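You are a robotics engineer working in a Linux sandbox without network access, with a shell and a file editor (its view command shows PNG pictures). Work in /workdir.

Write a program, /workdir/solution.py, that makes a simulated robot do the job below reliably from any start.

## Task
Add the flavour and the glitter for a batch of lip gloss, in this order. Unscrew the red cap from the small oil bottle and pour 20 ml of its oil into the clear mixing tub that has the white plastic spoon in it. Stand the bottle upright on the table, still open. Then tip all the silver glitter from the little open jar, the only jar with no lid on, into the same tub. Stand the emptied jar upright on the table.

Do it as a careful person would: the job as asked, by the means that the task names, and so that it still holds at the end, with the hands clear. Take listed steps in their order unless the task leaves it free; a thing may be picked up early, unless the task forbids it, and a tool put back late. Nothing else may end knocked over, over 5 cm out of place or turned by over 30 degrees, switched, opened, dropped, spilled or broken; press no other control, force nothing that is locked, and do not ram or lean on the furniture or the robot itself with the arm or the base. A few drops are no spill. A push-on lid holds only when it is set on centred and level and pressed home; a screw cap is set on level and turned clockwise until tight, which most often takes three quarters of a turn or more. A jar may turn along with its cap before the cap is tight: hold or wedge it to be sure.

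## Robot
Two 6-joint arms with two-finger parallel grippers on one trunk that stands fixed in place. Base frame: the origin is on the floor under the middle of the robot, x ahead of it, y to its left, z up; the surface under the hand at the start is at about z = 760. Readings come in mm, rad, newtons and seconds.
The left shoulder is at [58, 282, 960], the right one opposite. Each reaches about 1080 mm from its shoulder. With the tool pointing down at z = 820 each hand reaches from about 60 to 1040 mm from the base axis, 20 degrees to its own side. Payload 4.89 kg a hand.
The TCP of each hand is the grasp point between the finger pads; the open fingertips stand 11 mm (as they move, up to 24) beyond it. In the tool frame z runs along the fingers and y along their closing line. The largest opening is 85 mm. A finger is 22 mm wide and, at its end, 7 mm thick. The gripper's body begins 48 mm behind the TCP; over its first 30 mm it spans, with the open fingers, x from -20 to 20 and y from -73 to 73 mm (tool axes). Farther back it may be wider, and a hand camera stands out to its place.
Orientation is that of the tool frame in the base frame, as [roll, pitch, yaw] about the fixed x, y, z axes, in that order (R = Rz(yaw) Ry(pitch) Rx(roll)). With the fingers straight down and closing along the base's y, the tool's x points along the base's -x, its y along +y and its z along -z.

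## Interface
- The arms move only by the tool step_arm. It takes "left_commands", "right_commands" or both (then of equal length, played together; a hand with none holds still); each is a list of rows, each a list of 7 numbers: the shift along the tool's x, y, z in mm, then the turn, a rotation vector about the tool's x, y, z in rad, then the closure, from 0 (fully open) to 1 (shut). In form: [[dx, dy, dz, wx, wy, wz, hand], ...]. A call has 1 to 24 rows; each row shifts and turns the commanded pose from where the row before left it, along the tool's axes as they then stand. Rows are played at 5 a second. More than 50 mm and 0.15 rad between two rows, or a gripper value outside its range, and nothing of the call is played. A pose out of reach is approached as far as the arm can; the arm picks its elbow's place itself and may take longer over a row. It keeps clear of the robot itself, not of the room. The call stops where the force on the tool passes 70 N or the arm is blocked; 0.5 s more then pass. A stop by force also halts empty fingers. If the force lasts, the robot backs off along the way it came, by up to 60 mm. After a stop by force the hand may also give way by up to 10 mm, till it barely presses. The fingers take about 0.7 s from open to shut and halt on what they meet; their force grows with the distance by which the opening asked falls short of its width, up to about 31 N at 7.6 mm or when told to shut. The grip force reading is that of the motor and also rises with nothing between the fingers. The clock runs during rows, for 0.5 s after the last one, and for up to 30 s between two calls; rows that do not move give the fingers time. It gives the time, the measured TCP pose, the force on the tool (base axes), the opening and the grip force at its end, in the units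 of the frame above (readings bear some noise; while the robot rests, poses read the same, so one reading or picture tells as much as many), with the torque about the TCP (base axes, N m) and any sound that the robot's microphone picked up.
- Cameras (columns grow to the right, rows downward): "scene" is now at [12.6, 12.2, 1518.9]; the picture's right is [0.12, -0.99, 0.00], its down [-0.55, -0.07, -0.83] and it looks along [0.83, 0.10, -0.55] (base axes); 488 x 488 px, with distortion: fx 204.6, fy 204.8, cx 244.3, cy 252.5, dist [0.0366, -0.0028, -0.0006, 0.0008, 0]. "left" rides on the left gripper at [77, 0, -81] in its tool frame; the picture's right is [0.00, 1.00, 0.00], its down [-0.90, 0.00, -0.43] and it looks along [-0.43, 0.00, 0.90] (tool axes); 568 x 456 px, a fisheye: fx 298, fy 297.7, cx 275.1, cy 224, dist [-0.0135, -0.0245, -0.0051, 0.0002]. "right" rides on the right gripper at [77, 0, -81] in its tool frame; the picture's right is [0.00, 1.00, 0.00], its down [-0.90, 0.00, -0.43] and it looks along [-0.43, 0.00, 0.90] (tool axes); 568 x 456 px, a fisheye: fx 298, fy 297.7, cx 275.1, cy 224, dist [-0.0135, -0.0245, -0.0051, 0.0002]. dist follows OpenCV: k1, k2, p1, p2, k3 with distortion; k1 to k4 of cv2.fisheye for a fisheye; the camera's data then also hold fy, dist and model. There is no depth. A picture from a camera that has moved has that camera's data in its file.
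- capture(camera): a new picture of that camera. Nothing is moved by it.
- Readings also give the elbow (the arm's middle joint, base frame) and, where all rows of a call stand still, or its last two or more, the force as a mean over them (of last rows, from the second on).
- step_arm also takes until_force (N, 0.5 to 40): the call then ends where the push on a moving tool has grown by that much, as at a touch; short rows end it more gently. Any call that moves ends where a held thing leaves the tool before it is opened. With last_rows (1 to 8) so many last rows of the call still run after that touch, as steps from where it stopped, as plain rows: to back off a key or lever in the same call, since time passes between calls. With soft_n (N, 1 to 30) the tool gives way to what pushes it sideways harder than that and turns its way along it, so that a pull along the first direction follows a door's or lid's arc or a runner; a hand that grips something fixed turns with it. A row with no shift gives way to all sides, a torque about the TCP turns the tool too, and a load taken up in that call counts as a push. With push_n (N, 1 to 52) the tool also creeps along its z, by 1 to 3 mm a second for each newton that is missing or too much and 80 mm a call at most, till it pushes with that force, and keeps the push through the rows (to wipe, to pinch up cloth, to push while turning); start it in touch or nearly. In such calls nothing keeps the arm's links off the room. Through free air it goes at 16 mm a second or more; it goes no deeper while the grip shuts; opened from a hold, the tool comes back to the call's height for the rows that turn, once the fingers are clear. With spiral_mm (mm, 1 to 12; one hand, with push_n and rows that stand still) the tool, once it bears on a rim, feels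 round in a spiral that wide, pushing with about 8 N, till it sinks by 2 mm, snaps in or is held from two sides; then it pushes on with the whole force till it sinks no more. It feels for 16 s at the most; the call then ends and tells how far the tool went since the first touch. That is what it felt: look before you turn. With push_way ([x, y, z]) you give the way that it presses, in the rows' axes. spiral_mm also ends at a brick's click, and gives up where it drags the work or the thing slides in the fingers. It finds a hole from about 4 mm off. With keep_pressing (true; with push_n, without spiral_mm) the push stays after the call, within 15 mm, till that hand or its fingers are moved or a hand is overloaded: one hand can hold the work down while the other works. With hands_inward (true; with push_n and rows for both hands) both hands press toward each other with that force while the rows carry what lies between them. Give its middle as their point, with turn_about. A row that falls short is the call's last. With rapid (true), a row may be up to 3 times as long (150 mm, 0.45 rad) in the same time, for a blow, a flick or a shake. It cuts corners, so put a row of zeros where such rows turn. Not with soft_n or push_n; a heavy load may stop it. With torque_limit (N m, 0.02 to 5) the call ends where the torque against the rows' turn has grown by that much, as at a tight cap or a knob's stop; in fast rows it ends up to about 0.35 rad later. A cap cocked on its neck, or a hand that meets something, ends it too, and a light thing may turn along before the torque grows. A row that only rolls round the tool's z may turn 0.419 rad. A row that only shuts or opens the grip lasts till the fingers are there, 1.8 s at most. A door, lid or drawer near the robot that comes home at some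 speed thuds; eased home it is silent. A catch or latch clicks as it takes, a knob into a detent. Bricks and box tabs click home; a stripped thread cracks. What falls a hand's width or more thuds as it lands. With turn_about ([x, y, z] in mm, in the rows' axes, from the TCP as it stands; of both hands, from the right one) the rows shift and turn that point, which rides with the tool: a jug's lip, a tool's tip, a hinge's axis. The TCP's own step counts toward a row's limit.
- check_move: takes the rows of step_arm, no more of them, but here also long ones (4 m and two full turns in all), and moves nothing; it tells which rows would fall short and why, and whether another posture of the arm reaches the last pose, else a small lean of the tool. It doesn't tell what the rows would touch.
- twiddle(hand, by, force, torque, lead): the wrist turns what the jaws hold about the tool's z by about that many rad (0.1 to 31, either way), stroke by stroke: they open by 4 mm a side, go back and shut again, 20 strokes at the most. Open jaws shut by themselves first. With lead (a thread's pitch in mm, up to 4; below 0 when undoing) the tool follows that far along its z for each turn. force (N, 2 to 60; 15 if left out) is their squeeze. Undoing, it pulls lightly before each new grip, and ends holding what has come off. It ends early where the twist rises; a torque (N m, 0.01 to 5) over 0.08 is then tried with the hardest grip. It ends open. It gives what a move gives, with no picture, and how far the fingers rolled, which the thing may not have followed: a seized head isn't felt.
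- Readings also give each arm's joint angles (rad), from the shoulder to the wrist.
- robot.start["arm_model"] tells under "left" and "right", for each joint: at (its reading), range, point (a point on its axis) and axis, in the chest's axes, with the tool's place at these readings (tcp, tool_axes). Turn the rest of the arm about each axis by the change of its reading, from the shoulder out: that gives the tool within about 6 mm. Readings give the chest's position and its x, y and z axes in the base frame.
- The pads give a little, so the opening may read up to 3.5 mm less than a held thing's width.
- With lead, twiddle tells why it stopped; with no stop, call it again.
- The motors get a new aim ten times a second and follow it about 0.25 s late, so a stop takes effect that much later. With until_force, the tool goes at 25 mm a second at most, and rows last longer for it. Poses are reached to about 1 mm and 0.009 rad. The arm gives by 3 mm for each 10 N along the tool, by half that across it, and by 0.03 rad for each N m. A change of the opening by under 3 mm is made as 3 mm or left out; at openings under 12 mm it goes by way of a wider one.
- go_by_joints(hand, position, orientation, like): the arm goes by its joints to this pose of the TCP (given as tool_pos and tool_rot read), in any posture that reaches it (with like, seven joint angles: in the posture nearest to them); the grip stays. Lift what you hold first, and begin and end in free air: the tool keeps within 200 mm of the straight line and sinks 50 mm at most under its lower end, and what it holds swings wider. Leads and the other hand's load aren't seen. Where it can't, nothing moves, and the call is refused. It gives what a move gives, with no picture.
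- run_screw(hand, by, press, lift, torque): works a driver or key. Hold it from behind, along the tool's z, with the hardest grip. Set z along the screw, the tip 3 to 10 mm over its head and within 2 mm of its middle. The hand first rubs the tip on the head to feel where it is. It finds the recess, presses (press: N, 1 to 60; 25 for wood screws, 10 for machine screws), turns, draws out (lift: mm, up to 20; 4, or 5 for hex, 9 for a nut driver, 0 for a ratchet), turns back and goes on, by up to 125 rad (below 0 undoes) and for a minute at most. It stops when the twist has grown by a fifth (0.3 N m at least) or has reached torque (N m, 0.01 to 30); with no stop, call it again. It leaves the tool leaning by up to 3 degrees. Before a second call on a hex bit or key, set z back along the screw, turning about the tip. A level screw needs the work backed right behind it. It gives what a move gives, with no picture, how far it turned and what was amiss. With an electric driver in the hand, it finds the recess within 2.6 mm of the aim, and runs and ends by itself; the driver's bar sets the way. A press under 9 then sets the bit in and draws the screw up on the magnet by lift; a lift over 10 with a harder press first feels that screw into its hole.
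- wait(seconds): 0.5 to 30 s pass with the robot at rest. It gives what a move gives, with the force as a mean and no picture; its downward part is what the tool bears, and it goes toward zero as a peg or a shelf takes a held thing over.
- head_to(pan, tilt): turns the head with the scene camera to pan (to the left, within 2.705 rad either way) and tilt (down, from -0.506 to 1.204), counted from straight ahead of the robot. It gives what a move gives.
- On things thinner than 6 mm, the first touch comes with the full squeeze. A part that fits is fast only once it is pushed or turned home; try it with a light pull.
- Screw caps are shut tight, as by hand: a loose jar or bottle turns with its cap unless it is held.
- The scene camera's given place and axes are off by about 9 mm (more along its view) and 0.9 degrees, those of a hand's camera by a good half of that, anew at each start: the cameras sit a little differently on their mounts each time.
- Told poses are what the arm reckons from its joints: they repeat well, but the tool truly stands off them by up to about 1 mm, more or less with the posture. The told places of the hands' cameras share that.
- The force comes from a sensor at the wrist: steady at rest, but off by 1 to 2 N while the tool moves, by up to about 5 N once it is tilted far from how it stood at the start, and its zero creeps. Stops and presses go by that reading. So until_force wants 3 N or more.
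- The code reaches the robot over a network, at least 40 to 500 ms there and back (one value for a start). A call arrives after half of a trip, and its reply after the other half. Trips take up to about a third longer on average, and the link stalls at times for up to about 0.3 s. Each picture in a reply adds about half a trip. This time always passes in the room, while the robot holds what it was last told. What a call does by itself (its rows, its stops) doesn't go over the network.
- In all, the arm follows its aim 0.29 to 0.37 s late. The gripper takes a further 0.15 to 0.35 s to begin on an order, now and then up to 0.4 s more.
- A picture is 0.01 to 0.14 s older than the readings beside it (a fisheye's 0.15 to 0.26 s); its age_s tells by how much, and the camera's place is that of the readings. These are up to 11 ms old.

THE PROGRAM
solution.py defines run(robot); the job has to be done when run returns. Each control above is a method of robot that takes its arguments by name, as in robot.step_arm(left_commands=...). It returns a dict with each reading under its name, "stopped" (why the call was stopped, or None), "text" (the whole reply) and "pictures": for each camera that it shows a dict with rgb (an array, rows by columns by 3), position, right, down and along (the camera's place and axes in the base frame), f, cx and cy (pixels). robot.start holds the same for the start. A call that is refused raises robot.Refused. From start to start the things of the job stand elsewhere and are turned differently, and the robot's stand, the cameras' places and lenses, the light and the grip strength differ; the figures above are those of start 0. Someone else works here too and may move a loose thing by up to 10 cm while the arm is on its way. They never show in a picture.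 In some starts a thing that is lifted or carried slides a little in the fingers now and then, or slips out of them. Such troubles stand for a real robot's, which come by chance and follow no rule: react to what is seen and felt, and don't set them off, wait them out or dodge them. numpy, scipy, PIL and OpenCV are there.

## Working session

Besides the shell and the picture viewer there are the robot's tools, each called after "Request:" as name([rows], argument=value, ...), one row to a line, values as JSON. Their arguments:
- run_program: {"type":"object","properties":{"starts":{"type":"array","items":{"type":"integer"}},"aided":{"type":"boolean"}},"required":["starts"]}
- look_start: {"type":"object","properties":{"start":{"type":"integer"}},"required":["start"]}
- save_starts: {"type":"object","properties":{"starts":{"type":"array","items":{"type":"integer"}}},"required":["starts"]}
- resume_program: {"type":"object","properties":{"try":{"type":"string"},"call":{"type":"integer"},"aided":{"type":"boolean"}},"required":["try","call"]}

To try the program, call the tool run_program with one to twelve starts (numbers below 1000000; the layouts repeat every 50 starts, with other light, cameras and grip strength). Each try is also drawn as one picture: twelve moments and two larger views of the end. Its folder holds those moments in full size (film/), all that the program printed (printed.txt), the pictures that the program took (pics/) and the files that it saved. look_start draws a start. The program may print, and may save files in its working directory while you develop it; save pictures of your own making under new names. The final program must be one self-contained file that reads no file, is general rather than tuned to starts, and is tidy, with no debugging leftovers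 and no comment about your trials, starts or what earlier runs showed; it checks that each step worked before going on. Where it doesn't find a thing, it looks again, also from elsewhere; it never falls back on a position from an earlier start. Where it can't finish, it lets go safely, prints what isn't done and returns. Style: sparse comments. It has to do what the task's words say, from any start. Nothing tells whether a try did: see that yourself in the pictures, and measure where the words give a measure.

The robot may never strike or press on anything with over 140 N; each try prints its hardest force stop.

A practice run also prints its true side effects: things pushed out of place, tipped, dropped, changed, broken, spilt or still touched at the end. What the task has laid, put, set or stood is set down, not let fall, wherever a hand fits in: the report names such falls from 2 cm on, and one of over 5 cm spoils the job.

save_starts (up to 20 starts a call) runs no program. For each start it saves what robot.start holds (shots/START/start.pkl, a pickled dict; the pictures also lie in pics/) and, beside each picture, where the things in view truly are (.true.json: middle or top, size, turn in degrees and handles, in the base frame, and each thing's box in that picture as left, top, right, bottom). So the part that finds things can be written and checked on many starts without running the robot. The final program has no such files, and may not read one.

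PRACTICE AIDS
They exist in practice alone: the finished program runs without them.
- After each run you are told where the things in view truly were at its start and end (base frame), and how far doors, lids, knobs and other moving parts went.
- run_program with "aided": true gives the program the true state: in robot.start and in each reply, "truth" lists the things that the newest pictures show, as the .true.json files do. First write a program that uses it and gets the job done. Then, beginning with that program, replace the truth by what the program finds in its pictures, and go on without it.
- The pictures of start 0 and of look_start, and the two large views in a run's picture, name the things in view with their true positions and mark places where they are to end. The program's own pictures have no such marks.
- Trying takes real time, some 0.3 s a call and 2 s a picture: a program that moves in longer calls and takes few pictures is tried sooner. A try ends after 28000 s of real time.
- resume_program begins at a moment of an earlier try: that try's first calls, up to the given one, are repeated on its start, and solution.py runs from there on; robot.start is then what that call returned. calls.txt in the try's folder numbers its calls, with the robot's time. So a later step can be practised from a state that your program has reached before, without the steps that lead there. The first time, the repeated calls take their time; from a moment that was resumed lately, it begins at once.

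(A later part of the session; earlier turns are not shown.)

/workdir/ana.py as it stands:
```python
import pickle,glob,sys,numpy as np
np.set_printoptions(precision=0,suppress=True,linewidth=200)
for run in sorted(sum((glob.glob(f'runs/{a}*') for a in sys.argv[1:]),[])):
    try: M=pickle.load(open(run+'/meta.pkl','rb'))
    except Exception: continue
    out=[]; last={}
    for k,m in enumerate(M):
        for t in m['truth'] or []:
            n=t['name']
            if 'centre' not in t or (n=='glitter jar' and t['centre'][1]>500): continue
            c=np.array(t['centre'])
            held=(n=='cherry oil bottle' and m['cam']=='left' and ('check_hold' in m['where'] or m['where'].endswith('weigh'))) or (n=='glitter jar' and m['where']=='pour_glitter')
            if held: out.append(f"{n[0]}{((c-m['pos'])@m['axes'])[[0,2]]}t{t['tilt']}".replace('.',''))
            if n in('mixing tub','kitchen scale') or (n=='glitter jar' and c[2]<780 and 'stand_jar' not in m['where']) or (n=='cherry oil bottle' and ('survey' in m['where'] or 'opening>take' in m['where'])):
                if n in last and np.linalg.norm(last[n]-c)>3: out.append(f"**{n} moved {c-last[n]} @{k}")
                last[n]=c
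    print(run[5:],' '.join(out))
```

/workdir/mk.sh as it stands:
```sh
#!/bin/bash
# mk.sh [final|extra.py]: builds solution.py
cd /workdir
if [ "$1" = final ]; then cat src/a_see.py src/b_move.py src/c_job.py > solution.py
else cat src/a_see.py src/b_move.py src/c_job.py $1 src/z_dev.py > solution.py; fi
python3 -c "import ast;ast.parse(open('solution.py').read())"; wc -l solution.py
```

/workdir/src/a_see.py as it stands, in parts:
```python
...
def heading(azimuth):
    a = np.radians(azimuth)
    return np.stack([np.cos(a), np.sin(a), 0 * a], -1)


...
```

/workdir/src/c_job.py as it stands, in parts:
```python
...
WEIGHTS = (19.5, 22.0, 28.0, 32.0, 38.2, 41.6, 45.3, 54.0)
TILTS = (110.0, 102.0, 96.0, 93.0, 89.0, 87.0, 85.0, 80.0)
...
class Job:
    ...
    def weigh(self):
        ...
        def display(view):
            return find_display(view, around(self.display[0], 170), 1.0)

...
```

```bash
cd /workdir && cat src/c_job.py
```

```text
# ---------------------------------------------------------------- the job

OIL_GRAMS = 20 * 0.92
# The open bottle's weight once the oil has stopped running at a tilt.
WEIGHTS = (19.5, 22.0, 28.0, 32.0, 38.2, 41.6, 45.3, 54.0)
TILTS = (110.0, 102.0, 96.0, 93.0, 89.0, 87.0, 85.0, 80.0)
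EMPTYING_TILT = 141.0
POUR_PITCH = 8.0
TUB_RADIUS = 82.0
WORK_PLACE = np.array([650.0, 220.0, TABLE])
HOLDING_AZIMUTH = -25.0
HOME = {"left": np.array([560.0, 430.0, 1050.0]), "right": np.array([560.0, -430.0, 1050.0])}


class Thing:
    """Something round that stands on its foot, or is held from the side."""

    def __init__(self, name, radius, height, grip_height, grip_short, slack, pitch):
        self.name, self.radius, self.height, self.width = name, radius, height, 2 * radius - 1.5
        self.grip_height, self.grip_short, self.slack, self.pitch = grip_height, grip_short, slack, pitch
        self.foot = None
        self.foot_in_hand = self.axis_in_hand = None

    def note_hold(self, hand, foot, axis):
        self.foot_in_hand = (foot - hand.position) @ hand.axes * [1, 0, 1]
        self.axis_in_hand = unit(axis @ hand.axes * [1, 0, 1])

    def held_pitch(self):
        return np.degrees(np.arctan2(-self.axis_in_hand[2], self.axis_in_hand[0]))

    def sits_well(self):
        short, _, below = frame(0, self.held_pitch()) @ self.foot_in_hand
        return (abs(self.held_pitch() - self.pitch) < 7 and abs(below + self.grip_height) < self.slack
                and abs(short - self.grip_short) < 11)

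    def held_at(self, hand):
        return hand.position + hand.axes @ self.foot_in_hand, hand.axes @ self.axis_in_hand

    def standing_pose(self, spot, azimuth):
        axes = frame(azimuth, self.held_pitch())
        return spot - axes @ self.foot_in_hand, axes


class Job:
    def __init__(self, robot):
        self.start = robot.start
        readings = dict(robot.start)
        self.left, self.right = Hand(robot, readings, "left"), Hand(robot, readings, "right")
        self.bottle = Thing("bottle", BOTTLE_RADIUS, BOTTLE_HEIGHT, grip_height=45, grip_short=0, slack=12, pitch=17)
        self.jar = Thing("jar", JAR_RADIUS, JAR_HEIGHT, grip_height=22, grip_short=5, slack=7, pitch=27)
        self.capped = True
        self.cap = self.tub = self.display = self.spots = None
        self.full_weight = self.weight = self.tilt = None

    # Finding things

    def look_at(self, hand, place, offset=0.0, distance=300.0):
        camera_above = np.sin(hand.angles[4]) < 0
        for pitch in (50, 40, 30, 65) if camera_above else (60, 50, 40, 75):
            pose = aimed_at(place, distance, frame(hand.arm.azimuth_to(place) + offset, pitch, camera_above))
            pose[0][2] = max(pose[0][2], TRAVEL_HEIGHT)
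            if hand.arm.reaches([pose], hand.angles) and hand.can_go([pose]):
                hand.travel(*pose)
                break
        return hand.look()

    def search(self, hand, name, finder, near):
        """Looks at a place and around it, from changing sides, until the finder has a result."""
        for shift, offset in (((0, 0), 0), ((0, 0), 25), ((0, 0), -25), ((0, 170), 0), ((0, -170), 0),
                              ((-150, 0), 0), ((120, 0), 0)):
            found = finder(self.look_at(hand, near + [*shift, 0], offset))
            if found is not None:
                return found
        raise Trouble(f"the {name} can't be found")

    def park(self, hand):
        hand.travel(HOME[hand.side], frame(0, 30) if np.sin(hand.angles[4]) < 0 else frame(0, 70, False))

    def survey(self):
        views = [View(self.start["pictures"][hand.side], hand.mount) for hand in (self.left, self.right)]

        def noting(finder):
            return lambda view: views.append(view) or finder(view)

        self.display = self.search(self.left, "scale", noting(find_display), np.array([850.0, 380.0, TABLE]))
        self.tub = self.search(self.right, "mixing tub", noting(find_tub), np.array([900.0, 0.0, TABLE + 50]))
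        self.spots = bare_spots(views)
        jar, cap = agreed(map(find_jar, views)), agreed(map(find_cap, views))
        if jar is None:
            jar = self.search(self.right, "glitter jar", find_jar, np.array([680.0, -80.0, TABLE]))[0]
        self.jar.foot = jar
        self.park(self.right)
        self.calibrate(self.left, WORK_PLACE if cap is None else cap)
        self.left.move(at_height(self.left.position, TABLE + 270))
        self.left.change_posture((HOME["left"] + [100, -100, -30], frame(-20, 25)), SIDE_POSTURE)

    def sight_cap(self, hand, guess):
        """Pictures of the cap with the camera all round it and then near; fewer where it gets lost."""
        top, sightings = at_height(guess, TABLE + CAP_TOP), []
        hand.travel(*aimed_at(top, 130, rolled(frame(hand.arm.azimuth_to(top), 70, False), -1.3)))
        for step in range(4):
            if step in (1, 2):
                hand.roll(1.3)
            elif step == 3:
                hand.move(*aimed_at(top, 45, hand.axes))
            view = hand.look()
            found = find_cap(view, top)
            if found is None or level_distance(found[0], top) > 40:
                break
            top = view.to_level(found[0], TABLE + CAP_TOP)
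            sightings.append((view.picture, (found[0] - view.position) @ view.axes))
        return sightings

    def calibrate(self, hand, guess):
        """Finds out how the hand's camera sits from views of the red cap, and where the bottle stands."""
        for _ in range(4):
            sightings = self.sight_cap(hand, guess)
            if len(sightings) == 4:
                mount, top, miss = solve_mount(sightings)
                if miss < 3:
                    hand.mount, self.bottle.foot = mount, at_height(top, TABLE)
                    return
            guess = self.search(hand, "oil bottle", find_cap, at_height(guess, TABLE))[0]
        raise Trouble("the red cap can't be seen clearly")

    def locate(self, thing, view):
        """Where the thing stands, near where it was last; None if the picture doesn't show it there."""
        if thing is self.jar:
            found = find_jar(view, around(thing.foot, 150), full=False)
            return None if found is None else fit_jar(view, found[0])
        if self.capped:
            top, height = (find_cap(view, thing.foot) or [None])[0], CAP_TOP
        else:
            top, height = find_collar(view, thing.foot), COLLAR_TOP
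        return None if top is None else at_height(view.to_level(top, thing.foot[2] + height), thing.foot[2])

    def scale_middle(self):
        middle, azimuth = self.display
        return middle + DISPLAY_TO_MIDDLE * heading(azimuth)

    def obstacles(self, but=None):
        found = [(at_height(self.tub, TABLE + SPOON_TOP), TUB_RADIUS + 12), (self.scale_middle(), 135.0)]
        found += [(thing.foot + (thing.height + 3) * UP, thing.radius) for thing in (self.bottle, self.jar)
                  if thing is not but and thing not in (self.left.held, self.right.held)]
        return found + ([] if self.cap is None else [(self.cap, CAP_RADIUS)])

    def free_spot(self, wish, fits):
        """The bare place nearest to the wish that leaves room to work and passes the test."""
        spots = self.spots[np.argsort(np.linalg.norm(self.spots - wish, axis=1))]
        for room in (120.0, 60.0):
            free = np.all([np.linalg.norm(spots[:, :2] - top[:2], axis=1) > min(radius, 90) + room
                           for top, radius in self.obstacles()], 0)
            for spot in spots[free][:1500:5]:
                if fits(spot):
                    return spot
        raise Trouble("there is no free place on the table")

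    # Taking and standing things

    def grasp_poses(self, thing, foot, axes):
        grip = foot + thing.grip_height * UP - thing.grip_short * unit(at_height(axes[:, 2], 0))
        return [aimed_at(grip, back, axes) for back in (140, 95, 50, 25, 0)]

    def grasp_gap(self, hand, thing, foot, axes):
        """The room that the open hand has on its way to the thing; very low where the arm can't go there."""
        poses = self.grasp_poses(thing, foot, axes)
        gap = clearance(poses, hand_balls(85), self.obstacles(but=thing))
        return gap if gap < -5 or hand.arm.reaches(poses[::4], SIDE_POSTURE) and hand.can_go(poses[::2]) else -1000.0

    def grasp_axes(self, hand, thing):
        best, best_gap = None, -5.0
        for pitch in thing.pitch + np.array([0, 10, 20]):
            for offset in (0, 15, -15, 30, -30, 45, -45):
                axes = frame(hand.arm.azimuth_to(thing.foot) + offset, pitch)
                gap = self.grasp_gap(hand, thing, thing.foot, axes)
                if gap > 10:
                    return axes
                if gap > best_gap:
                    best, best_gap = axes, gap
        if best is None:
            raise Trouble(f"the hand has no way to the {thing.name}")
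        return best

    def close_in(self, hand, thing, axes):
        """Goes up to the thing in stages, looking at each; backs out and gives False if it isn't where it was."""
        for stage, limit in ((0, 25), (2, 14), (4, 9)):
            pose = self.grasp_poses(thing, thing.foot, axes)[stage]
            if np.linalg.norm(pose[0] - hand.position) > 110 or stage == 0 and hand.position[2] > pose[0][2] + 30:
                hand.travel(*pose)
            else:
                hand.move(*pose, step=25)
            foot = self.locate(thing, hand.look())
            if foot is None or level_distance(foot, thing.foot) > limit:
                hand.move(self.grasp_poses(thing, thing.foot, axes)[0][0], step=25)
                if foot is None:
                    foot = self.search(hand, thing.name, lambda view: self.locate(thing, view), thing.foot)
                thing.foot = foot
                return False
            thing.foot = foot
        return True

    def take(self, hand, thing):
        """Grips the thing from the side; where it sits badly in the fingers, stands it down and grips it anew."""
        for _ in range(6):
            if hand.held is thing:
                if thing.sits_well():
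                    return
                spot, azimuth = self.standing_place(hand, thing, thing.foot)
                self.stand(hand, spot, azimuth)
                self.release(hand)
            if hand.width < 80:
                hand.grip(OPEN)
            axes = self.grasp_axes(hand, thing)
            if self.close_in(hand, thing, axes):
                hand.grip(SHUT)
                if abs(hand.width - thing.width) < 4:
                    hand.held = thing
                    thing.note_hold(hand, thing.foot, UP)
                else:
                    hand.grip(OPEN)
                    hand.move(hand.position - 140 * axes[:, 2], step=25)
        raise Trouble(f"the {thing.name} can't be gripped")

    def check_hold(self, hand):
        """Looks how the held thing sits in the fingers, as it may have slid; gives that picture."""
        thing, view = hand.held, hand.look()
        foot, axis = thing.held_at(hand)
        if thing is self.jar:
            height, image, shape, slide, hinge = JAR_RING_TOP, view.darkness(), JAR_RING_SHAPE, 20, None
        else:
            height, shape = (CAP_TOP, CAP_SHAPE) if self.capped else (COLLAR_TOP, COLLAR_SHAPE)
            image, slide, hinge = view.redness(), 32, None if self.capped else hand.axes[:, 1]
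        found = fit_held(view, image, foot + height * axis, shape, axis, hand.axes, slide, hinge)
        if found is not None:
            top, axis = found
            thing.note_hold(hand, top - height * axis, axis)
        return view

    def standing_place(self, hand, thing, wish):
        def fits(spot):
            return self.grasp_gap(hand, thing, spot, frame(hand.arm.azimuth_to(spot), thing.pitch)) > 10

        spot = self.free_spot(at_height(wish, TABLE), fits)
        return spot, hand.arm.azimuth_to(spot)

    def touch_down(self, hand, level):
        """Lowers the hand until what it holds bears on something, which should be about when it is at the level."""
        for _ in range(2):
            if not hand.move(at_height(hand.position, level - 12), step=2.5, until_force=3.5):
                raise Trouble("nothing is felt where the table should be")
            if hand.position[2] < level + 4:
                break

    def hover(self, hand, spot, azimuth):
        hand.travel(*hand.held.standing_pose(spot + 40 * UP, azimuth))
        return self.check_hold(hand)

    def stand(self, hand, spot, azimuth):
        thing = hand.held
        self.hover(hand, spot, azimuth)
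        position, axes = thing.standing_pose(spot, azimuth)
        hand.move(at_height(position, min(position[2] + 25, hand.position[2])), axes, step=15)
        self.touch_down(hand, position[2])
        thing.foot = at_height(thing.held_at(hand)[0], spot[2])
        thing.note_hold(hand, thing.foot, UP)

    def release(self, hand):
        """Lets go, backs off and sees that the thing stands; gives that picture."""
        thing, hand.held = hand.held, None
        hand.grip(OPEN)
        hand.move(hand.position - 140 * hand.axes[:, 2], step=30)
        view = hand.look()
        foot = self.locate(thing, view)
        if foot is None:
            back = hand.position, hand.axes
            foot = self.search(hand, f"{thing.name}, upright,", lambda other: self.locate(thing, other), thing.foot)
            hand.travel(*back)
        thing.foot = foot
        return view

    # The cap

    def hold_for_opening(self):
        left, right, bottle = self.left, self.right, self.bottle
        axes = frame(HOLDING_AZIMUTH, bottle.pitch)

        def fits(spot):
            return (self.grasp_gap(left, bottle, spot, axes) > 15
                    and right.arm.reaches([(spot + 180 * UP, frame(HOLDING_AZIMUTH + 180, 90))], TOP_POSTURE))

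        self.take(left, bottle)
        self.stand(left, self.free_spot(WORK_PLACE, fits), HOLDING_AZIMUTH)
        left.held = None
        left.grip(0.35)
        left.move(*self.grasp_poses(bottle, bottle.foot, axes)[-1], step=8)
        left.grip(SHUT)
        if abs(left.width - bottle.width) > 4:
            raise Slipped("the bottle isn't between the fingers")
        left.held = bottle

    def unscrew(self):
        right = self.right
        self.hold_for_opening()
        self.calibrate(right, self.bottle.foot)
        self.bottle.note_hold(self.left, self.bottle.foot, UP)
        axes = frame(HOLDING_AZIMUTH + 180, 90)
        grip = self.bottle.foot + (CAP_TOP + 10.5) * UP
        loose, swing, rise = 0.55, 0.75, 0.7
        right.closure = loose
        right.follow([(grip + 40 * UP, axes), (grip + 30 * UP, rolled(axes, swing))])
        for stroke in range(12):
            right.move(grip + stroke * rise * UP, rolled(axes, swing), step=15)
            right.grip(SHUT)
            if abs(right.width - 2 * CAP_RADIUS) > 3.5:
                raise Trouble("the fingers missed the cap")
            right.roll(-2 * swing, rise, spin=0.26)
            if stroke >= 4 and not right.move(right.position + 14 * UP, step=2.5, until_force=6):
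                self.capped = False
                return
            right.grip(loose)
            right.roll(2 * swing)
        raise Trouble("the cap doesn't come off")

    def lay_cap(self):
        left, right = self.left, self.right
        axes = frame(HOLDING_AZIMUTH + 180, 90)
        holder = [(at_height(left.position - back * heading(HOLDING_AZIMUTH), TABLE + 200), 60.0)
                  for back in (0, 90, 180, 270)]

        def fits(spot):
            poses = [(spot + height * UP, axes) for height in (25, 140)]
            return (clearance(poses, hand_balls(45), self.obstacles() + holder) > 15
                    and right.arm.reaches(poses, right.angles))

        spot = self.free_spot(self.bottle.foot + 170 * heading(HOLDING_AZIMUTH - 70), fits)
        right.follow([(at_height(right.position, TABLE + 140), right.axes), (spot + 140 * UP, axes),
                      (spot + 33 * UP, axes)])
        if abs(right.width - 2 * CAP_RADIUS) > 3.5:
            raise Trouble("the cap slipped out of the fingers")
        self.touch_down(right, TABLE + 24)
        self.cap = spot + 15 * UP
        right.grip(0.4)
        right.closure = OPEN
        right.follow([(spot + 100 * UP, axes), (HOME["right"] + [60, 150, 0], axes)])
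        right.change_posture((HOME["right"] + [100, 100, -30], frame(30, 30)), SIDE_POSTURE)

    def uncap(self):
        if self.capped:
            self.unscrew()
        self.lay_cap()

    # Pouring

    def pour_poses(self, thing, azimuth, way, short, tilts):
        """Poses that roll the held thing to the tilts, its mouth over the tub and all else just clear of it."""
        axes, axis = frame(azimuth, POUR_PITCH), thing.axis_in_hand
        mouth = thing.foot_in_hand + thing.height * axis
        body = [[*(thing.foot_in_hand + along * axis), thing.radius + 3] for along in (12, thing.height / 2)]
        balls = np.vstack([hand_balls(thing.width), body])
        poses = []
        for tilt in np.radians(tilts):
            roll = np.arccos(np.clip((np.cos(tilt) - axis[2] * axes[2, 2]) / (axis[0] * axes[2, 0]), -1, 1))
            turned = rolled(axes, way * roll)
            position = self.tub - short * heading(azimuth) - turned @ mouth
            centres = position + balls[:, :3] @ turned.T
            outside = np.maximum(np.linalg.norm((centres - self.tub)[:, :2], axis=1) - balls[:, 3] - TUB_RADIUS, 0)
            floor = np.maximum(TABLE + SPOON_TOP + 6 - outside, TABLE + 45)
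            poses.append((position + np.max(floor + balls[:, 3] - centres[:, 2]) * UP, turned))
        return poses

    def plan_pour(self, hand, tilts):
        way = 1 if hand is self.left else -1
        for short in (10, 22, 32):
            for offset in (0, 10, -10, 20, -20):
                poses = self.pour_poses(hand.held, hand.arm.azimuth_to(self.tub) + offset, way, short, tilts)
                if hand.arm.reaches(poses[:-1:4] + poses[-1:], SIDE_POSTURE):
                    return poses
        raise Trouble("the tub is out of reach")

    def watch_tub(self, watcher):
        def finder(view):
            return find_tub(view, around(self.tub, 230))

        view = self.look_at(watcher, self.tub, 35 if watcher is self.right else -35, 250.0)
        found = finder(view)
        self.tub = self.search(watcher, "mixing tub", finder, self.tub) if found is None else found

    def come_over_tub(self, hand, thing, watcher, tilts):
        """Brings the thing over the tub, not yet running, and gives the poses for the tilts."""
        for _ in range(6):
            self.take(hand, thing)
            self.watch_tub(watcher)
            hand.travel(*self.plan_pour(hand, tilts)[0])
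            self.check_hold(hand)
            if thing.sits_well():
                poses = self.plan_pour(hand, tilts)
                hand.follow(poses[:4])
                found = find_tub(watcher.look(), around(self.tub, 230))
                if found is not None and level_distance(found, self.tub) < 20:
                    return poses
                hand.follow(poses[3::-1])
                self.park(hand)
            self.park(watcher)
        raise Trouble(f"the {thing.name} can't be brought safely over the tub")

    def weigh(self):
        left, bottle = self.left, self.bottle

        def display(view):
            return find_display(view, around(self.display[0], 170), 1.0)

        def reading(view):
            found = display(view)
            found = found and find_display(view, around(found[0], 70), 0.75)
            self.display = found or self.display
            grams = found and read_grams(view, *found)
            return grams if grams and grams >= 15 else None

        self.take(left, bottle)
        middle, azimuth = self.display
        left.travel(at_height(middle, TRAVEL_HEIGHT) - 210 * heading(azimuth + 42), frame(azimuth - 5, bottle.pitch))
        self.display = display(left.look()) or self.display
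        self.stand(left, self.scale_middle(), self.display[1] - 5)
        return reading(self.release(left)) or self.search(left, "scale's reading", reading, self.display[0])

    def pour_oil(self):
        left = self.left
        if self.full_weight is None:
            self.full_weight = self.weight = self.weigh()
        for _ in range(6):
            if self.weight is None:
                self.weight = self.weigh()
            poured = self.full_weight - self.weight
            if poured > OIL_GRAMS - 1.5:
                print(f"Oil poured: {poured} g by the scale, about {poured / OIL_GRAMS * 20:.0f} ml.")
                return
            begins, ends = np.interp([self.weight, self.full_weight - OIL_GRAMS], WEIGHTS, TILTS)
            tilt = ends if self.tilt is None else self.tilt + ends - begins
            tilts = np.r_[10, 25, 40, 50, np.arange(57, begins - 8, 7), np.arange(begins - 6, tilt, 1.5), tilt]
            poses = self.come_over_tub(left, self.bottle, self.right, tilts)
            self.weight, self.tilt = None, tilt
            left.follow(poses[4:])
            left.move(*poses[-1])
            left.wait(7)
            left.follow(poses[-4:3:-3] + poses[3::-1])
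        raise Trouble("the oil doesn't run as it should")

    def put_down(self, hand, thing, wish):
        if hand.held is None:
            self.take(hand, thing)
        self.stand(hand, *self.standing_place(hand, thing, wish))
        return self.release(hand)

    def stand_bottle(self):
        self.park(self.right)
        self.put_down(self.left, self.bottle, WORK_PLACE + [0, 60, 0])
        self.park(self.left)

    def pour_glitter(self):
        right, jar = self.right, self.jar
        tilts = np.r_[20, 35, 50, 62, np.arange(70, 95, 7), np.arange(95, EMPTYING_TILT, 3), EMPTYING_TILT]
        for _ in range(3):
            poses = self.come_over_tub(right, jar, self.left, tilts)
            right.follow(poses[4:])
            right.wait(2.5)
            right.follow(poses[-3:3:-2] + poses[3::-1])
            self.park(self.left)
            view = self.hover(right, *self.standing_place(right, jar, jar.foot))
            if glitter_share(view, *jar.held_at(right)) < 0.02:
                return
        raise Trouble("glitter is left in the jar")

    def stand_jar(self):
        self.put_down(self.right, self.jar, self.jar.foot)
        self.park(self.right)

    def let_go(self):
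        """Stands down whatever is still held and takes the hands away."""
        for hand in (self.right, self.left):
            try:
                if hand.held is not None:
                    self.stand(hand, *self.standing_place(hand, hand.held, hand.held.foot))
                    hand.held = None
                    hand.grip(OPEN)
                    hand.move(hand.position - 80 * hand.axes[:, 2], step=30)
                elif hand.closure != OPEN:
                    hand.grip(0.4)
                self.park(hand)
            except Trouble as trouble:
                print(f"While letting go: {trouble}.")


def run(robot):
    job = Job(robot)
    steps = [("find the things", job.survey), ("unscrew the cap", job.uncap), ("pour 20 ml of oil", job.pour_oil),
             ("stand the bottle on the table", job.stand_bottle), ("tip in the glitter", job.pour_glitter),
             ("stand the jar on the table", job.stand_jar)]
    slips = 0
    while steps:
        try:
            steps[0][1]()
            steps.pop(0)
        except Trouble as trouble:
            slips += 1
            if isinstance(trouble, Slipped) and slips <= 4:
                print(f"Trying again: {trouble}.")
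                continue
            print(f"Stopped: {trouble}. Not done: {', '.join(name for name, _ in steps)}.")
            job.let_go()
            return
    print("Done.")
```

```bash
cd /workdir && cat src/z_dev.py && ls
```

```text
import pickle as _pk, traceback as _tb, time as _tm
_final_run = run
class _Spy:
    def __init__(s, robot):
        s._r, s.start, s.Refused, s._log, s._meta = robot, robot.start, robot.Refused, open('log.txt', 'w'), []
    def __getattr__(s, name):
        def f(**k):
            where = '>'.join(x.name for x in _tb.extract_stack()[:-1] if x.name not in ('run', 'call', 'play', 'follow', '<module>', '<lambda>', 'look'))
            where = where[max(where.find(x) for x in ('survey', 'uncap', 'pour_oil', 'stand_bottle', 'pour_glitter', 'stand_jar', 'let_go')):]
            r = getattr(s._r, name)(**k)
            if name == 'capture':
                h = k['camera']; job = _JOB[0]; hand = getattr(job, h, None); p = r['pictures'][h]
                s._meta.append(dict(where=where, cam=h, pic={a: b for a, b in p.items() if a != 'rgb'}, truth=r.get('truth'), mount=hand and hand.mount.copy(), pos=hand and hand.position, axes=hand and hand.axes))
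                _pk.dump(s._meta, open('meta.pkl', 'wb'))
                t = {x['name'][:4]: (x.get('centre'), x.get('tilt')) for x in r.get('truth') or [] if x['name'][:4] in ('cher', 'glit', 'mixi')}
                print(f"  PIC {len(s._meta)} {h} {where} {t}", file=s._log, flush=True)
            elif name != 'check_move':
                h = k.get('hand') or ('right' if 'right_commands' in k else 'left')
                extra = ''
                for hand in (_JOB[0].left, _JOB[0].right):
                    for x in (r.get('truth') or []) if hand.held else []:
                        if x['name'][:4] == {'bottle': 'cher', 'jar': 'glit'}[hand.held.name] and abs(x['centre'][1]) < 560:
                            ax = Rotation.from_euler('xyz', r[hand.side + '_tool_rot']).as_matrix()
                            extra += f" IN{((np.array(x['centre']) - r[hand.side + '_tool_pos']) @ ax).round().astype(int)}t{x['tilt']}"
                print(f"{r['time']:.1f}{extra} {h[0]} {where} n{len(k.get(h + '_commands', []))} {r[h + '_tool_pos']} w{r[h + '_grip_width']} F{r[h + '_force']} {(r['stopped'] or '')[:110]}", file=s._log, flush=True)
            return r
        return f
_JOB = []
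def _trace(owner, name):
    f = owner[name] if isinstance(owner, dict) else getattr(owner, name)
    def g(*a, **k):
        r = f(*a, **k); print('     =', name, r, file=_SPY[0]._log, flush=True); return r
    owner.__setitem__(name, g) if isinstance(owner, dict) else setattr(owner, name, g)
_SPY = []
def run(robot):
    np.set_printoptions(precision=3, suppress=True, linewidth=200)
    init = Job.__init__
    def spy_init(s, r): init(s, r); _JOB.append(s)
    Job.__init__ = spy_init
    _SPY.append(_Spy(robot))
    for n in ('find_cap', 'find_collar', 'find_jar', 'fit_jar', 'fit_held', 'find_tub', 'find_display', 'read_grams', 'glitter_share', 'solve_mount'): _trace(globals(), n)
    _final_run(_SPY[0])
    j = _JOB[0]
    print('t', j.left.readings['time'], 'weights', j.full_weight, j.weight, 'tilt', j.tilt)
am.py
ana.py
bak
body.py
cam0.py
dev.py
inlog.sh
lib0.py
mk.sh
mont.py
pics
rect0.py
runs
shots
solution.py
src
start0
t1.py
t10.py
t11.py
t12.py
t13.py
t14.py
t15.py
t16.py
t17.py
t18.py
t19.py
t2.py
t20.py
t21.py
t22.py
t3.py
t4.py
t5.py
t6.py
t7.py
t8.py
t9.py
tr.py
```

```bash
cd /workdir && cat > x_fake.py <<'EOF'

_survey = Job.survey
def _fake_survey(self):
    _survey(self)
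    rng = np.random.default_rng(int(abs(self.start["left_tool_pos"][0] * 1000 + self.start["right_tool_pos"][1] * 10)))
    def off(): return rng.uniform(60, 100) * heading(rng.uniform(0, 360))
    o = [off() for _ in range(4)]
    self.bottle.foot = self.bottle.foot + o[0]
    self.jar.foot = self.jar.foot + o[1]
    self.tub = self.tub + o[2]
    self.display = (self.display[0] + o[3], self.display[1])
    global TILTS
    d = rng.uniform(2.0, 4.0)
    self._d = d
    print("fake", np.round(o), d)
Job.survey = _fake_survey
_cot = Job.come_over_tub
def _fake_cot(self, hand, thing, watcher, tilts):
    return _cot(self, hand, thing, watcher, tilts)
_po = Job.pour_oil
def _fake_po(self):
    if self.full_weight is None:
        self.full_weight = self.weight = self.weigh()
        self.tilt = float(np.interp(self.weight, WEIGHTS, TILTS)) - self._d
    _po(self)
Job.pour_oil = _fake_po
EOF
./mk.sh x_fake.py
```

```text
1192 solution.py
```

Request:
run_program(starts=[1,3,4,8,10,12], aided=true)

```text
start 1: the program ran to its end; ended at 356 s after 229 calls; force stops 0; side effects: none; picture: runs/019_start1/film.png
truly, at the start (base frame, mm): cherry oil bottle middle [753.0, -6.0, 806.0], turned 82.0 degrees; mixing tub middle [910.0, 50.0, 799.0], turned -76.0 degrees; work table top [925.0, 0.0, 760.0], turned -90.0 degrees; glitter jar middle [677.0, -68.0, 776.0], turned 121.0 degrees; lid middle [650.0, -300.0, 764.0], turned -90.0 degrees; lid middle [753.0, -6.0, 849.0], turned 82.0 degrees
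truly, at the end (base frame, mm): cherry oil bottle middle [651.0, 278.0, 806.0], turned 63.0 degrees; mixing tub middle [910.0, 50.0, 799.0], turned -76.0 degrees; work table top [925.0, 0.0, 760.0], turned -90.0 degrees; glitter jar middle [657.0, -10.0, 776.0], turned 170.0 degrees; lid middle [650.0, -300.0, 764.0], turned -90.0 degrees; kitchen scale tare button middle [824.0, 405.0, 779.0], slid to -0.0 (shut 0.0, open 2.0); pigment pouch middle [858.0, -488.0, 763.0], turned -93.0 degrees; pigment pouch middle [861.0, -381.0, 763.0], turned -86.0 degrees; lid middle [697.0, -136.0, 767.0], turned 102.0 degrees; kitchen scale middle [910.0, 460.0, 769.0], turned -90.0 degrees
truly, parts that move: kitchen scale tare button slides from 0 (shut) to 2 (open) mm: -0 at the start, -0 to -0 on the way, -0 at the end; blue pouch zip turns from 0 (shut) to 70 (open) degrees: -0 at the start, -0 to -0 on the way, -0 at the end; purple pouch zip turns from 0 (shut) to 70 (open) degrees: -0 at the start, -0 to -0 on the way, -0 at the end; red pouch zip turns from 0 (shut) to 70 (open) degrees: -0 at the start, -0 to -0 on the way, -0 at the end; oil pump slides from 0 (shut) to 13 (open) mm: -0 at the start, -0 to -0 on the way, -0 at the end
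fake [[ 45.  42.   0.]
 [-60.  53.   0.]
 [-30. -58.   0.]
 [-56.  73.   0.]] 3.3767609474584863
Oil poured: 17 g by the scale, about 18 ml.
Done.
t 356.0 weights 52 35 tilt 91.42969066544475

start 3: the program ran to its end; ended at 320 s after 192 calls; force stops 0; side effects: none; picture: runs/019_start3/film.png
truly, at the start (base frame, mm): cherry oil bottle middle [767.0, 382.0, 806.0], turned 177.0 degrees; mixing tub middle [910.0, 50.0, 799.0], turned -76.0 degrees; work table top [925.0, 0.0, 760.0], turned -90.0 degrees; glitter jar middle [667.0, -9.0, 776.0], turned 123.0 degrees; lid middle [650.0, -300.0, 764.0], turned -90.0 degrees; lid middle [767.0, 382.0, 849.0], turned 177.0 degrees
truly, at the end (base frame, mm): cherry oil bottle middle [650.0, 278.0, 806.0], turned 171.0 degrees; mixing tub middle [910.0, 50.0, 799.0], turned -76.0 degrees; work table top [925.0, 0.0, 760.0], turned -90.0 degrees; glitter jar middle [691.0, -65.0, 776.0], turned 116.0 degrees; lid middle [650.0, -300.0, 764.0], turned -90.0 degrees; kitchen scale tare button middle [824.0, 405.0, 779.0], slid to -0.0 (shut 0.0, open 2.0); pigment pouch middle [858.0, -488.0, 763.0], turned -93.0 degrees; pigment pouch middle [861.0, -381.0, 763.0], turned -86.0 degrees; kitchen scale middle [910.0, 460.0, 769.0], turned -90.0 degrees; purple pouch zip middle [900.0, -490.0, 763.0], turned to -0.0 degrees (shut 0.0, open 70.0)
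truly, parts that move: kitchen scale tare button slides from 0 (shut) to 2 (open) mm: -0 at the start, -0 to -0 on the way, -0 at the end; blue pouch zip turns from 0 (shut) to 70 (open) degrees: -0 at the start, -0 to -0 on the way, -0 at the end; purple pouch zip turns from 0 (shut) to 70 (open) degrees: -0 at the start, -0 to -0 on the way, -0 at the end; red pouch zip turns from 0 (shut) to 70 (open) degrees: -0 at the start, -0 to -0 on the way, -0 at the end; oil pump slides from 0 (shut) to 13 (open) mm: -0 at the start, -0 to -0 on the way, -0 at the end
fake [[-89. -29.   0.]
 [ 56. -25.   0.]
 [ 60.  75.   0.]
 [ 87. -34.   0.]] 2.1395510301881617
Oil poured: 19 g by the scale, about 21 ml.
Done.
t 319.9 weights 51 32 tilt 92.66690058271509

start 4: the program ran to its end; ended at 301 s after 217 calls; force stops 0; side effects: none; picture: runs/019_start4/film.png
truly, at the start (base frame, mm): cherry oil bottle middle [647.0, 87.0, 806.0], turned -174.0 degrees; mixing tub middle [910.0, 0.0, 799.0], turned -76.0 degrees; work table top [925.0, -50.0, 760.0], turned -90.0 degrees; glitter jar middle [752.0, 16.0, 776.0], turned -23.0 degrees; lid middle [647.0, 87.0, 849.0], turned -174.0 degrees; kitchen scale tare button middle [824.0, 355.0, 779.0], slid to -0.0 (shut 0.0, open 2.0); lid middle [650.0, -350.0, 764.0], turned -90.0 degrees
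truly, at the end (base frame, mm): cherry oil bottle middle [653.0, 278.0, 806.0], turned -177.0 degrees; mixing tub middle [910.0, 0.0, 799.0], turned -76.0 degrees; work table top [925.0, -50.0, 760.0], turned -90.0 degrees; glitter jar middle [699.0, 27.0, 776.0], turned -18.0 degrees; lid middle [650.0, -350.0, 764.0], turned -90.0 degrees; kitchen scale tare button middle [824.0, 355.0, 779.0], slid to -0.0 (shut 0.0, open 2.0); pigment pouch middle [861.0, -431.0, 763.0], turned -86.0 degrees; pigment pouch middle [858.0, -538.0, 763.0], turned -93.0 degrees; glitter jar middle [830.0, 650.0, 776.0], turned -87.0 degrees; red pouch zip middle [903.0, -428.0, 763.0], turned to -0.0 degrees (shut 0.0, open 70.0); kitchen scale middle [910.0, 410.0, 769.0], turned -90.0 degrees
truly, parts that move: kitchen scale tare button slides from 0 (shut) to 2 (open) mm: -0 at the start, -0 to -0 on the way, -0 at the end; blue pouch zip turns from 0 (shut) to 70 (open) degrees: -0 at the start, -0 to -0 on the way, -0 at the end; red pouch zip turns from 0 (shut) to 70 (open) degrees: -0 at the start, -0 to -0 on the way, -0 at the end; purple pouch zip turns from 0 (shut) to 70 (open) degrees: -0 at the start, -0 to -0 on the way, -0 at the end; oil pump slides from 0 (shut) to 13 (open) mm: -0 at the start, -0 to -0 on the way, -0 at the end
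fake [[ 66.  30.   0.]
 [-63.  53.   0.]
 [ 74. -59.   0.]
 [ 27.  79.   0.]] 2.3290192382589163
Oil poured: 20 g by the scale, about 22 ml.
Done.
t 301.4 weights 50 30 tilt 93.20646463270879

start 8: the program ran to its end; ended at 331 s after 194 calls; force stops 0; side effects: none; picture: runs/019_start8/film.png
truly, at the start (base frame, mm): cherry oil bottle middle [770.0, 231.0, 806.0], turned -132.0 degrees; mixing tub middle [960.0, 0.0, 799.0], turned -76.0 degrees; work table top [975.0, -50.0, 760.0], turned -90.0 degrees; glitter jar middle [604.0, 13.0, 776.0], turned 78.0 degrees; lid middle [770.0, 231.0, 849.0], turned -132.0 degrees; lid middle [700.0, -350.0, 764.0], turned -90.0 degrees
truly, at the end (base frame, mm): cherry oil bottle middle [651.0, 279.0, 806.0], turned -150.0 degrees; mixing tub middle [960.0, 0.0, 799.0], turned -76.0 degrees; work table top [975.0, -50.0, 760.0], turned -90.0 degrees; glitter jar middle [609.0, -75.0, 776.0], turned 71.0 degrees; lid middle [700.0, -350.0, 764.0], turned -90.0 degrees; kitchen scale tare button middle [874.0, 355.0, 779.0], slid to -0.0 (shut 0.0, open 2.0); pigment pouch middle [911.0, -431.0, 763.0], turned -86.0 degrees
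truly, parts that move: kitchen scale tare button slides from 0 (shut) to 2 (open) mm: -0 at the start, -0 to -0 on the way, -0 at the end; blue pouch zip turns from 0 (shut) to 70 (open) degrees: -0 at the start, -0 to -0 on the way, -0 at the end; red pouch zip turns from 0 (shut) to 70 (open) degrees: -0 at the start, -0 to -0 on the way, -0 at the end; purple pouch zip turns from 0 (shut) to 70 (open) degrees: -0 at the start, -0 to -0 on the way, -0 at the end; oil pump slides from 0 (shut) to 13 (open) mm: -0 at the start, -0 to -0 on the way, -0 at the end
fake [[ 37.  76.   0.]
 [-92. -26.   0.]
 [-86. -31.   0.]
 [-79. -44.   0.]] 3.2928326132312864
Oil poured: 18 g by the scale, about 20 ml.
Done.
t 331.3 weights 50 32 tilt 92.88781254805902

start 10: the program ran to its end; ended at 363 s after 194 calls; force stops 0; side effects: none; picture: runs/019_start10/film.png
truly, at the start (base frame, mm): cherry oil bottle middle [691.0, 181.0, 806.0], turned 105.0 degrees; mixing tub middle [910.0, -50.0, 799.0], turned -76.0 degrees; work table top [925.0, -100.0, 760.0], turned -90.0 degrees; glitter jar middle [661.0, -164.0, 776.0], turned 129.0 degrees; lid middle [691.0, 181.0, 849.0], turned 105.0 degrees; kitchen scale tare button middle [824.0, 305.0, 779.0], slid to -0.0 (shut 0.0, open 2.0)
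truly, at the end (base frame, mm): cherry oil bottle middle [652.0, 277.0, 806.0], turned 121.0 degrees; mixing tub middle [910.0, -50.0, 799.0], turned -76.0 degrees; work table top [925.0, -100.0, 760.0], turned -90.0 degrees; glitter jar middle [638.0, -118.0, 776.0], turned 133.0 degrees; lid middle [650.0, -400.0, 764.0], turned -90.0 degrees; kitchen scale tare button middle [824.0, 305.0, 779.0], slid to -0.0 (shut 0.0, open 2.0); lid middle [830.0, 600.0, 791.0], turned -87.0 degrees; pigment pouch middle [861.0, -481.0, 763.0], turned -86.0 degrees; glitter jar middle [830.0, 600.0, 776.0], turned -87.0 degrees; pigment pouch middle [858.0, -588.0, 763.0], turned -93.0 degrees; lid middle [940.0, 560.0, 849.0], turned -81.0 degrees; red pouch zip middle [902.0, -478.0, 763.0], turned to -0.0 degrees (shut 0.0, open 70.0)
truly, parts that move: kitchen scale tare button slides from 0 (shut) to 2 (open) mm: -0 at the start, -0 to -0 on the way, -0 at the end; blue pouch zip turns from 0 (shut) to 70 (open) degrees: -0 at the start, -0 to -0 on the way, -0 at the end; red pouch zip turns from 0 (shut) to 70 (open) degrees: -0 at the start, -0 to -0 on the way, -0 at the end; purple pouch zip turns from 0 (shut) to 70 (open) degrees: -0 at the start, -0 to -0 on the way, -0 at the end; oil pump slides from 0 (shut) to 13 (open) mm: -0 at the start, -0 to -0 on the way, -0 at the end
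fake [[ 68. -12.   0.]
 [ 36.  80.   0.]
 [  8.  71.   0.]
 [ 54. -42.   0.]] 2.3729354291916493
Oil poured: 19 g by the scale, about 21 ml.
Done.
t 362.7 weights 52 33 tilt 91.78835489338897

start 12: the program ran to its end; ended at 291 s after 194 calls; force stops 0; side effects: none; picture: runs/019_start12/film.png
truly, at the start (base frame, mm): cherry oil bottle middle [620.0, 178.0, 806.0], turned 115.0 degrees; mixing tub middle [860.0, 0.0, 799.0], turned -76.0 degrees; work table top [875.0, -50.0, 760.0], turned -90.0 degrees; glitter jar middle [677.0, -193.0, 776.0], turned -126.0 degrees; lid middle [620.0, 178.0, 849.0], turned 115.0 degrees; kitchen scale tare button middle [774.0, 355.0, 779.0], slid to -0.0 (shut 0.0, open 2.0)
truly, at the end (base frame, mm): cherry oil bottle middle [652.0, 279.0, 806.0], turned 120.0 degrees; mixing tub middle [860.0, 0.0, 799.0], turned -76.0 degrees; work table top [875.0, -50.0, 760.0], turned -90.0 degrees; glitter jar middle [627.0, -220.0, 776.0], turned -125.0 degrees; lid middle [600.0, -350.0, 764.0], turned -90.0 degrees; kitchen scale tare button middle [774.0, 355.0, 779.0], slid to -0.0 (shut 0.0, open 2.0); pigment pouch middle [811.0, -431.0, 763.0], turned -86.0 degrees; pigment pouch middle [808.0, -538.0, 763.0], turned -93.0 degrees; lid middle [780.0, 650.0, 791.0], turned -87.0 degrees; kitchen scale middle [860.0, 410.0, 769.0], turned -90.0 degrees; red pouch zip middle [852.0, -428.0, 763.0], turned to -0.0 degrees (shut 0.0, open 70.0); purple pouch zip middle [850.0, -540.0, 763.0], turned to -0.0 degrees (shut 0.0, open 70.0); lid middle [890.0, 610.0, 849.0], turned -81.0 degrees
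truly, parts that move: kitchen scale tare button slides from 0 (shut) to 2 (open) mm: -0 at the start, -0 to -0 on the way, -0 at the end; blue pouch zip turns from 0 (shut) to 70 (open) degrees: -0 at the start, -0 to -0 on the way, -0 at the end; red pouch zip turns from 0 (shut) to 70 (open) degrees: -0 at the start, -0 to -0 on the way, -0 at the end; purple pouch zip turns from 0 (shut) to 70 (open) degrees: -0 at the start, -0 to -0 on the way, -0 at the end; oil pump slides from 0 (shut) to 13 (open) mm: -0 at the start, -0 to -0 on the way, -0 at the end
fake [[  8. -74.   0.]
 [ -1.  74.   0.]
 [-85.   1.   0.]
 [-24. -78.   0.]] 2.65265757320135
Oil poured: 18 g by the scale, about 20 ml.
Done.
t 290.8 weights 49 31 tilt 94.38282629776637
```

```bash
cd /workdir && for d in runs/019_start*; do echo $d; grep -a "= read_grams" $d/log.txt | tr '\n' ' '; echo; grep -a -c "search" $d/log.txt; done; python3 ana.py 019 2>&1 | tail -30
```

```text
runs/019_start1
     = read_grams 52      = read_grams 38      = read_grams 35 
4
runs/019_start10
     = read_grams 52      = read_grams 37      = read_grams 33 
4
runs/019_start12
     = read_grams 49      = read_grams 35      = read_grams 31 
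4
runs/019_start3
     = read_grams 51      = read_grams 36      = read_grams 32 
4
runs/019_start4
     = read_grams 50      = read_grams 35      = read_grams 30 
4
runs/019_start8
     = read_grams 50      = read_grams 36      = read_grams 32 
4
019_start1 c[1 2]t0 **cherry oil bottle moved [-48. 110.  40.] @10 **cherry oil bottle moved [  0.   0. -40.] @11 c[1 1]t0 c[1 1]t10 c[1 1]t0 c[2 1]t0 c[2 1]t10 c[2 1]t0 c[2 1]t0 c[1 0]t1
019_start10 c[1 2]t0 c[ 2 -0]t10 c[-2 -8]t1 c[-2 -9]t1 c[-2 -7]t8 c[-2 -7]t2 c[-2 -7]t1 c[1 2]t0
019_start12 c[-0 -4]t0 c[-2 -5]t10 c[-1 -5]t0 c[-2 -5]t2 c[-1 -5]t10 c[ -6 -15]t6 c[ -8 -16]t7 c[-1 -6]t0
019_start3 c[ 1 -2]t0 c[-2  0]t9 c[-3 -0]t1 c[-2  1]t1 c[ 1 -2]t10 c[ 1 -2]t0 c[ 2 -1]t1 c[ 1 -1]t0
019_start4 c[2 1]t0 c[3 1]t10 c[2 1]t0 c[1 1]t1 c[2 2]t11 c[2 2]t0 c[2 2]t1 c[2 1]t0
019_start8 c[-0 -0]t0 c[ 0 -2]t10 c[ 1 -2]t0 c[ 1 -3]t1 c[ 1 -3]t10 c[ 1 -2]t1 c[ 0 -2]t2 c[ 2 -2]t0
```

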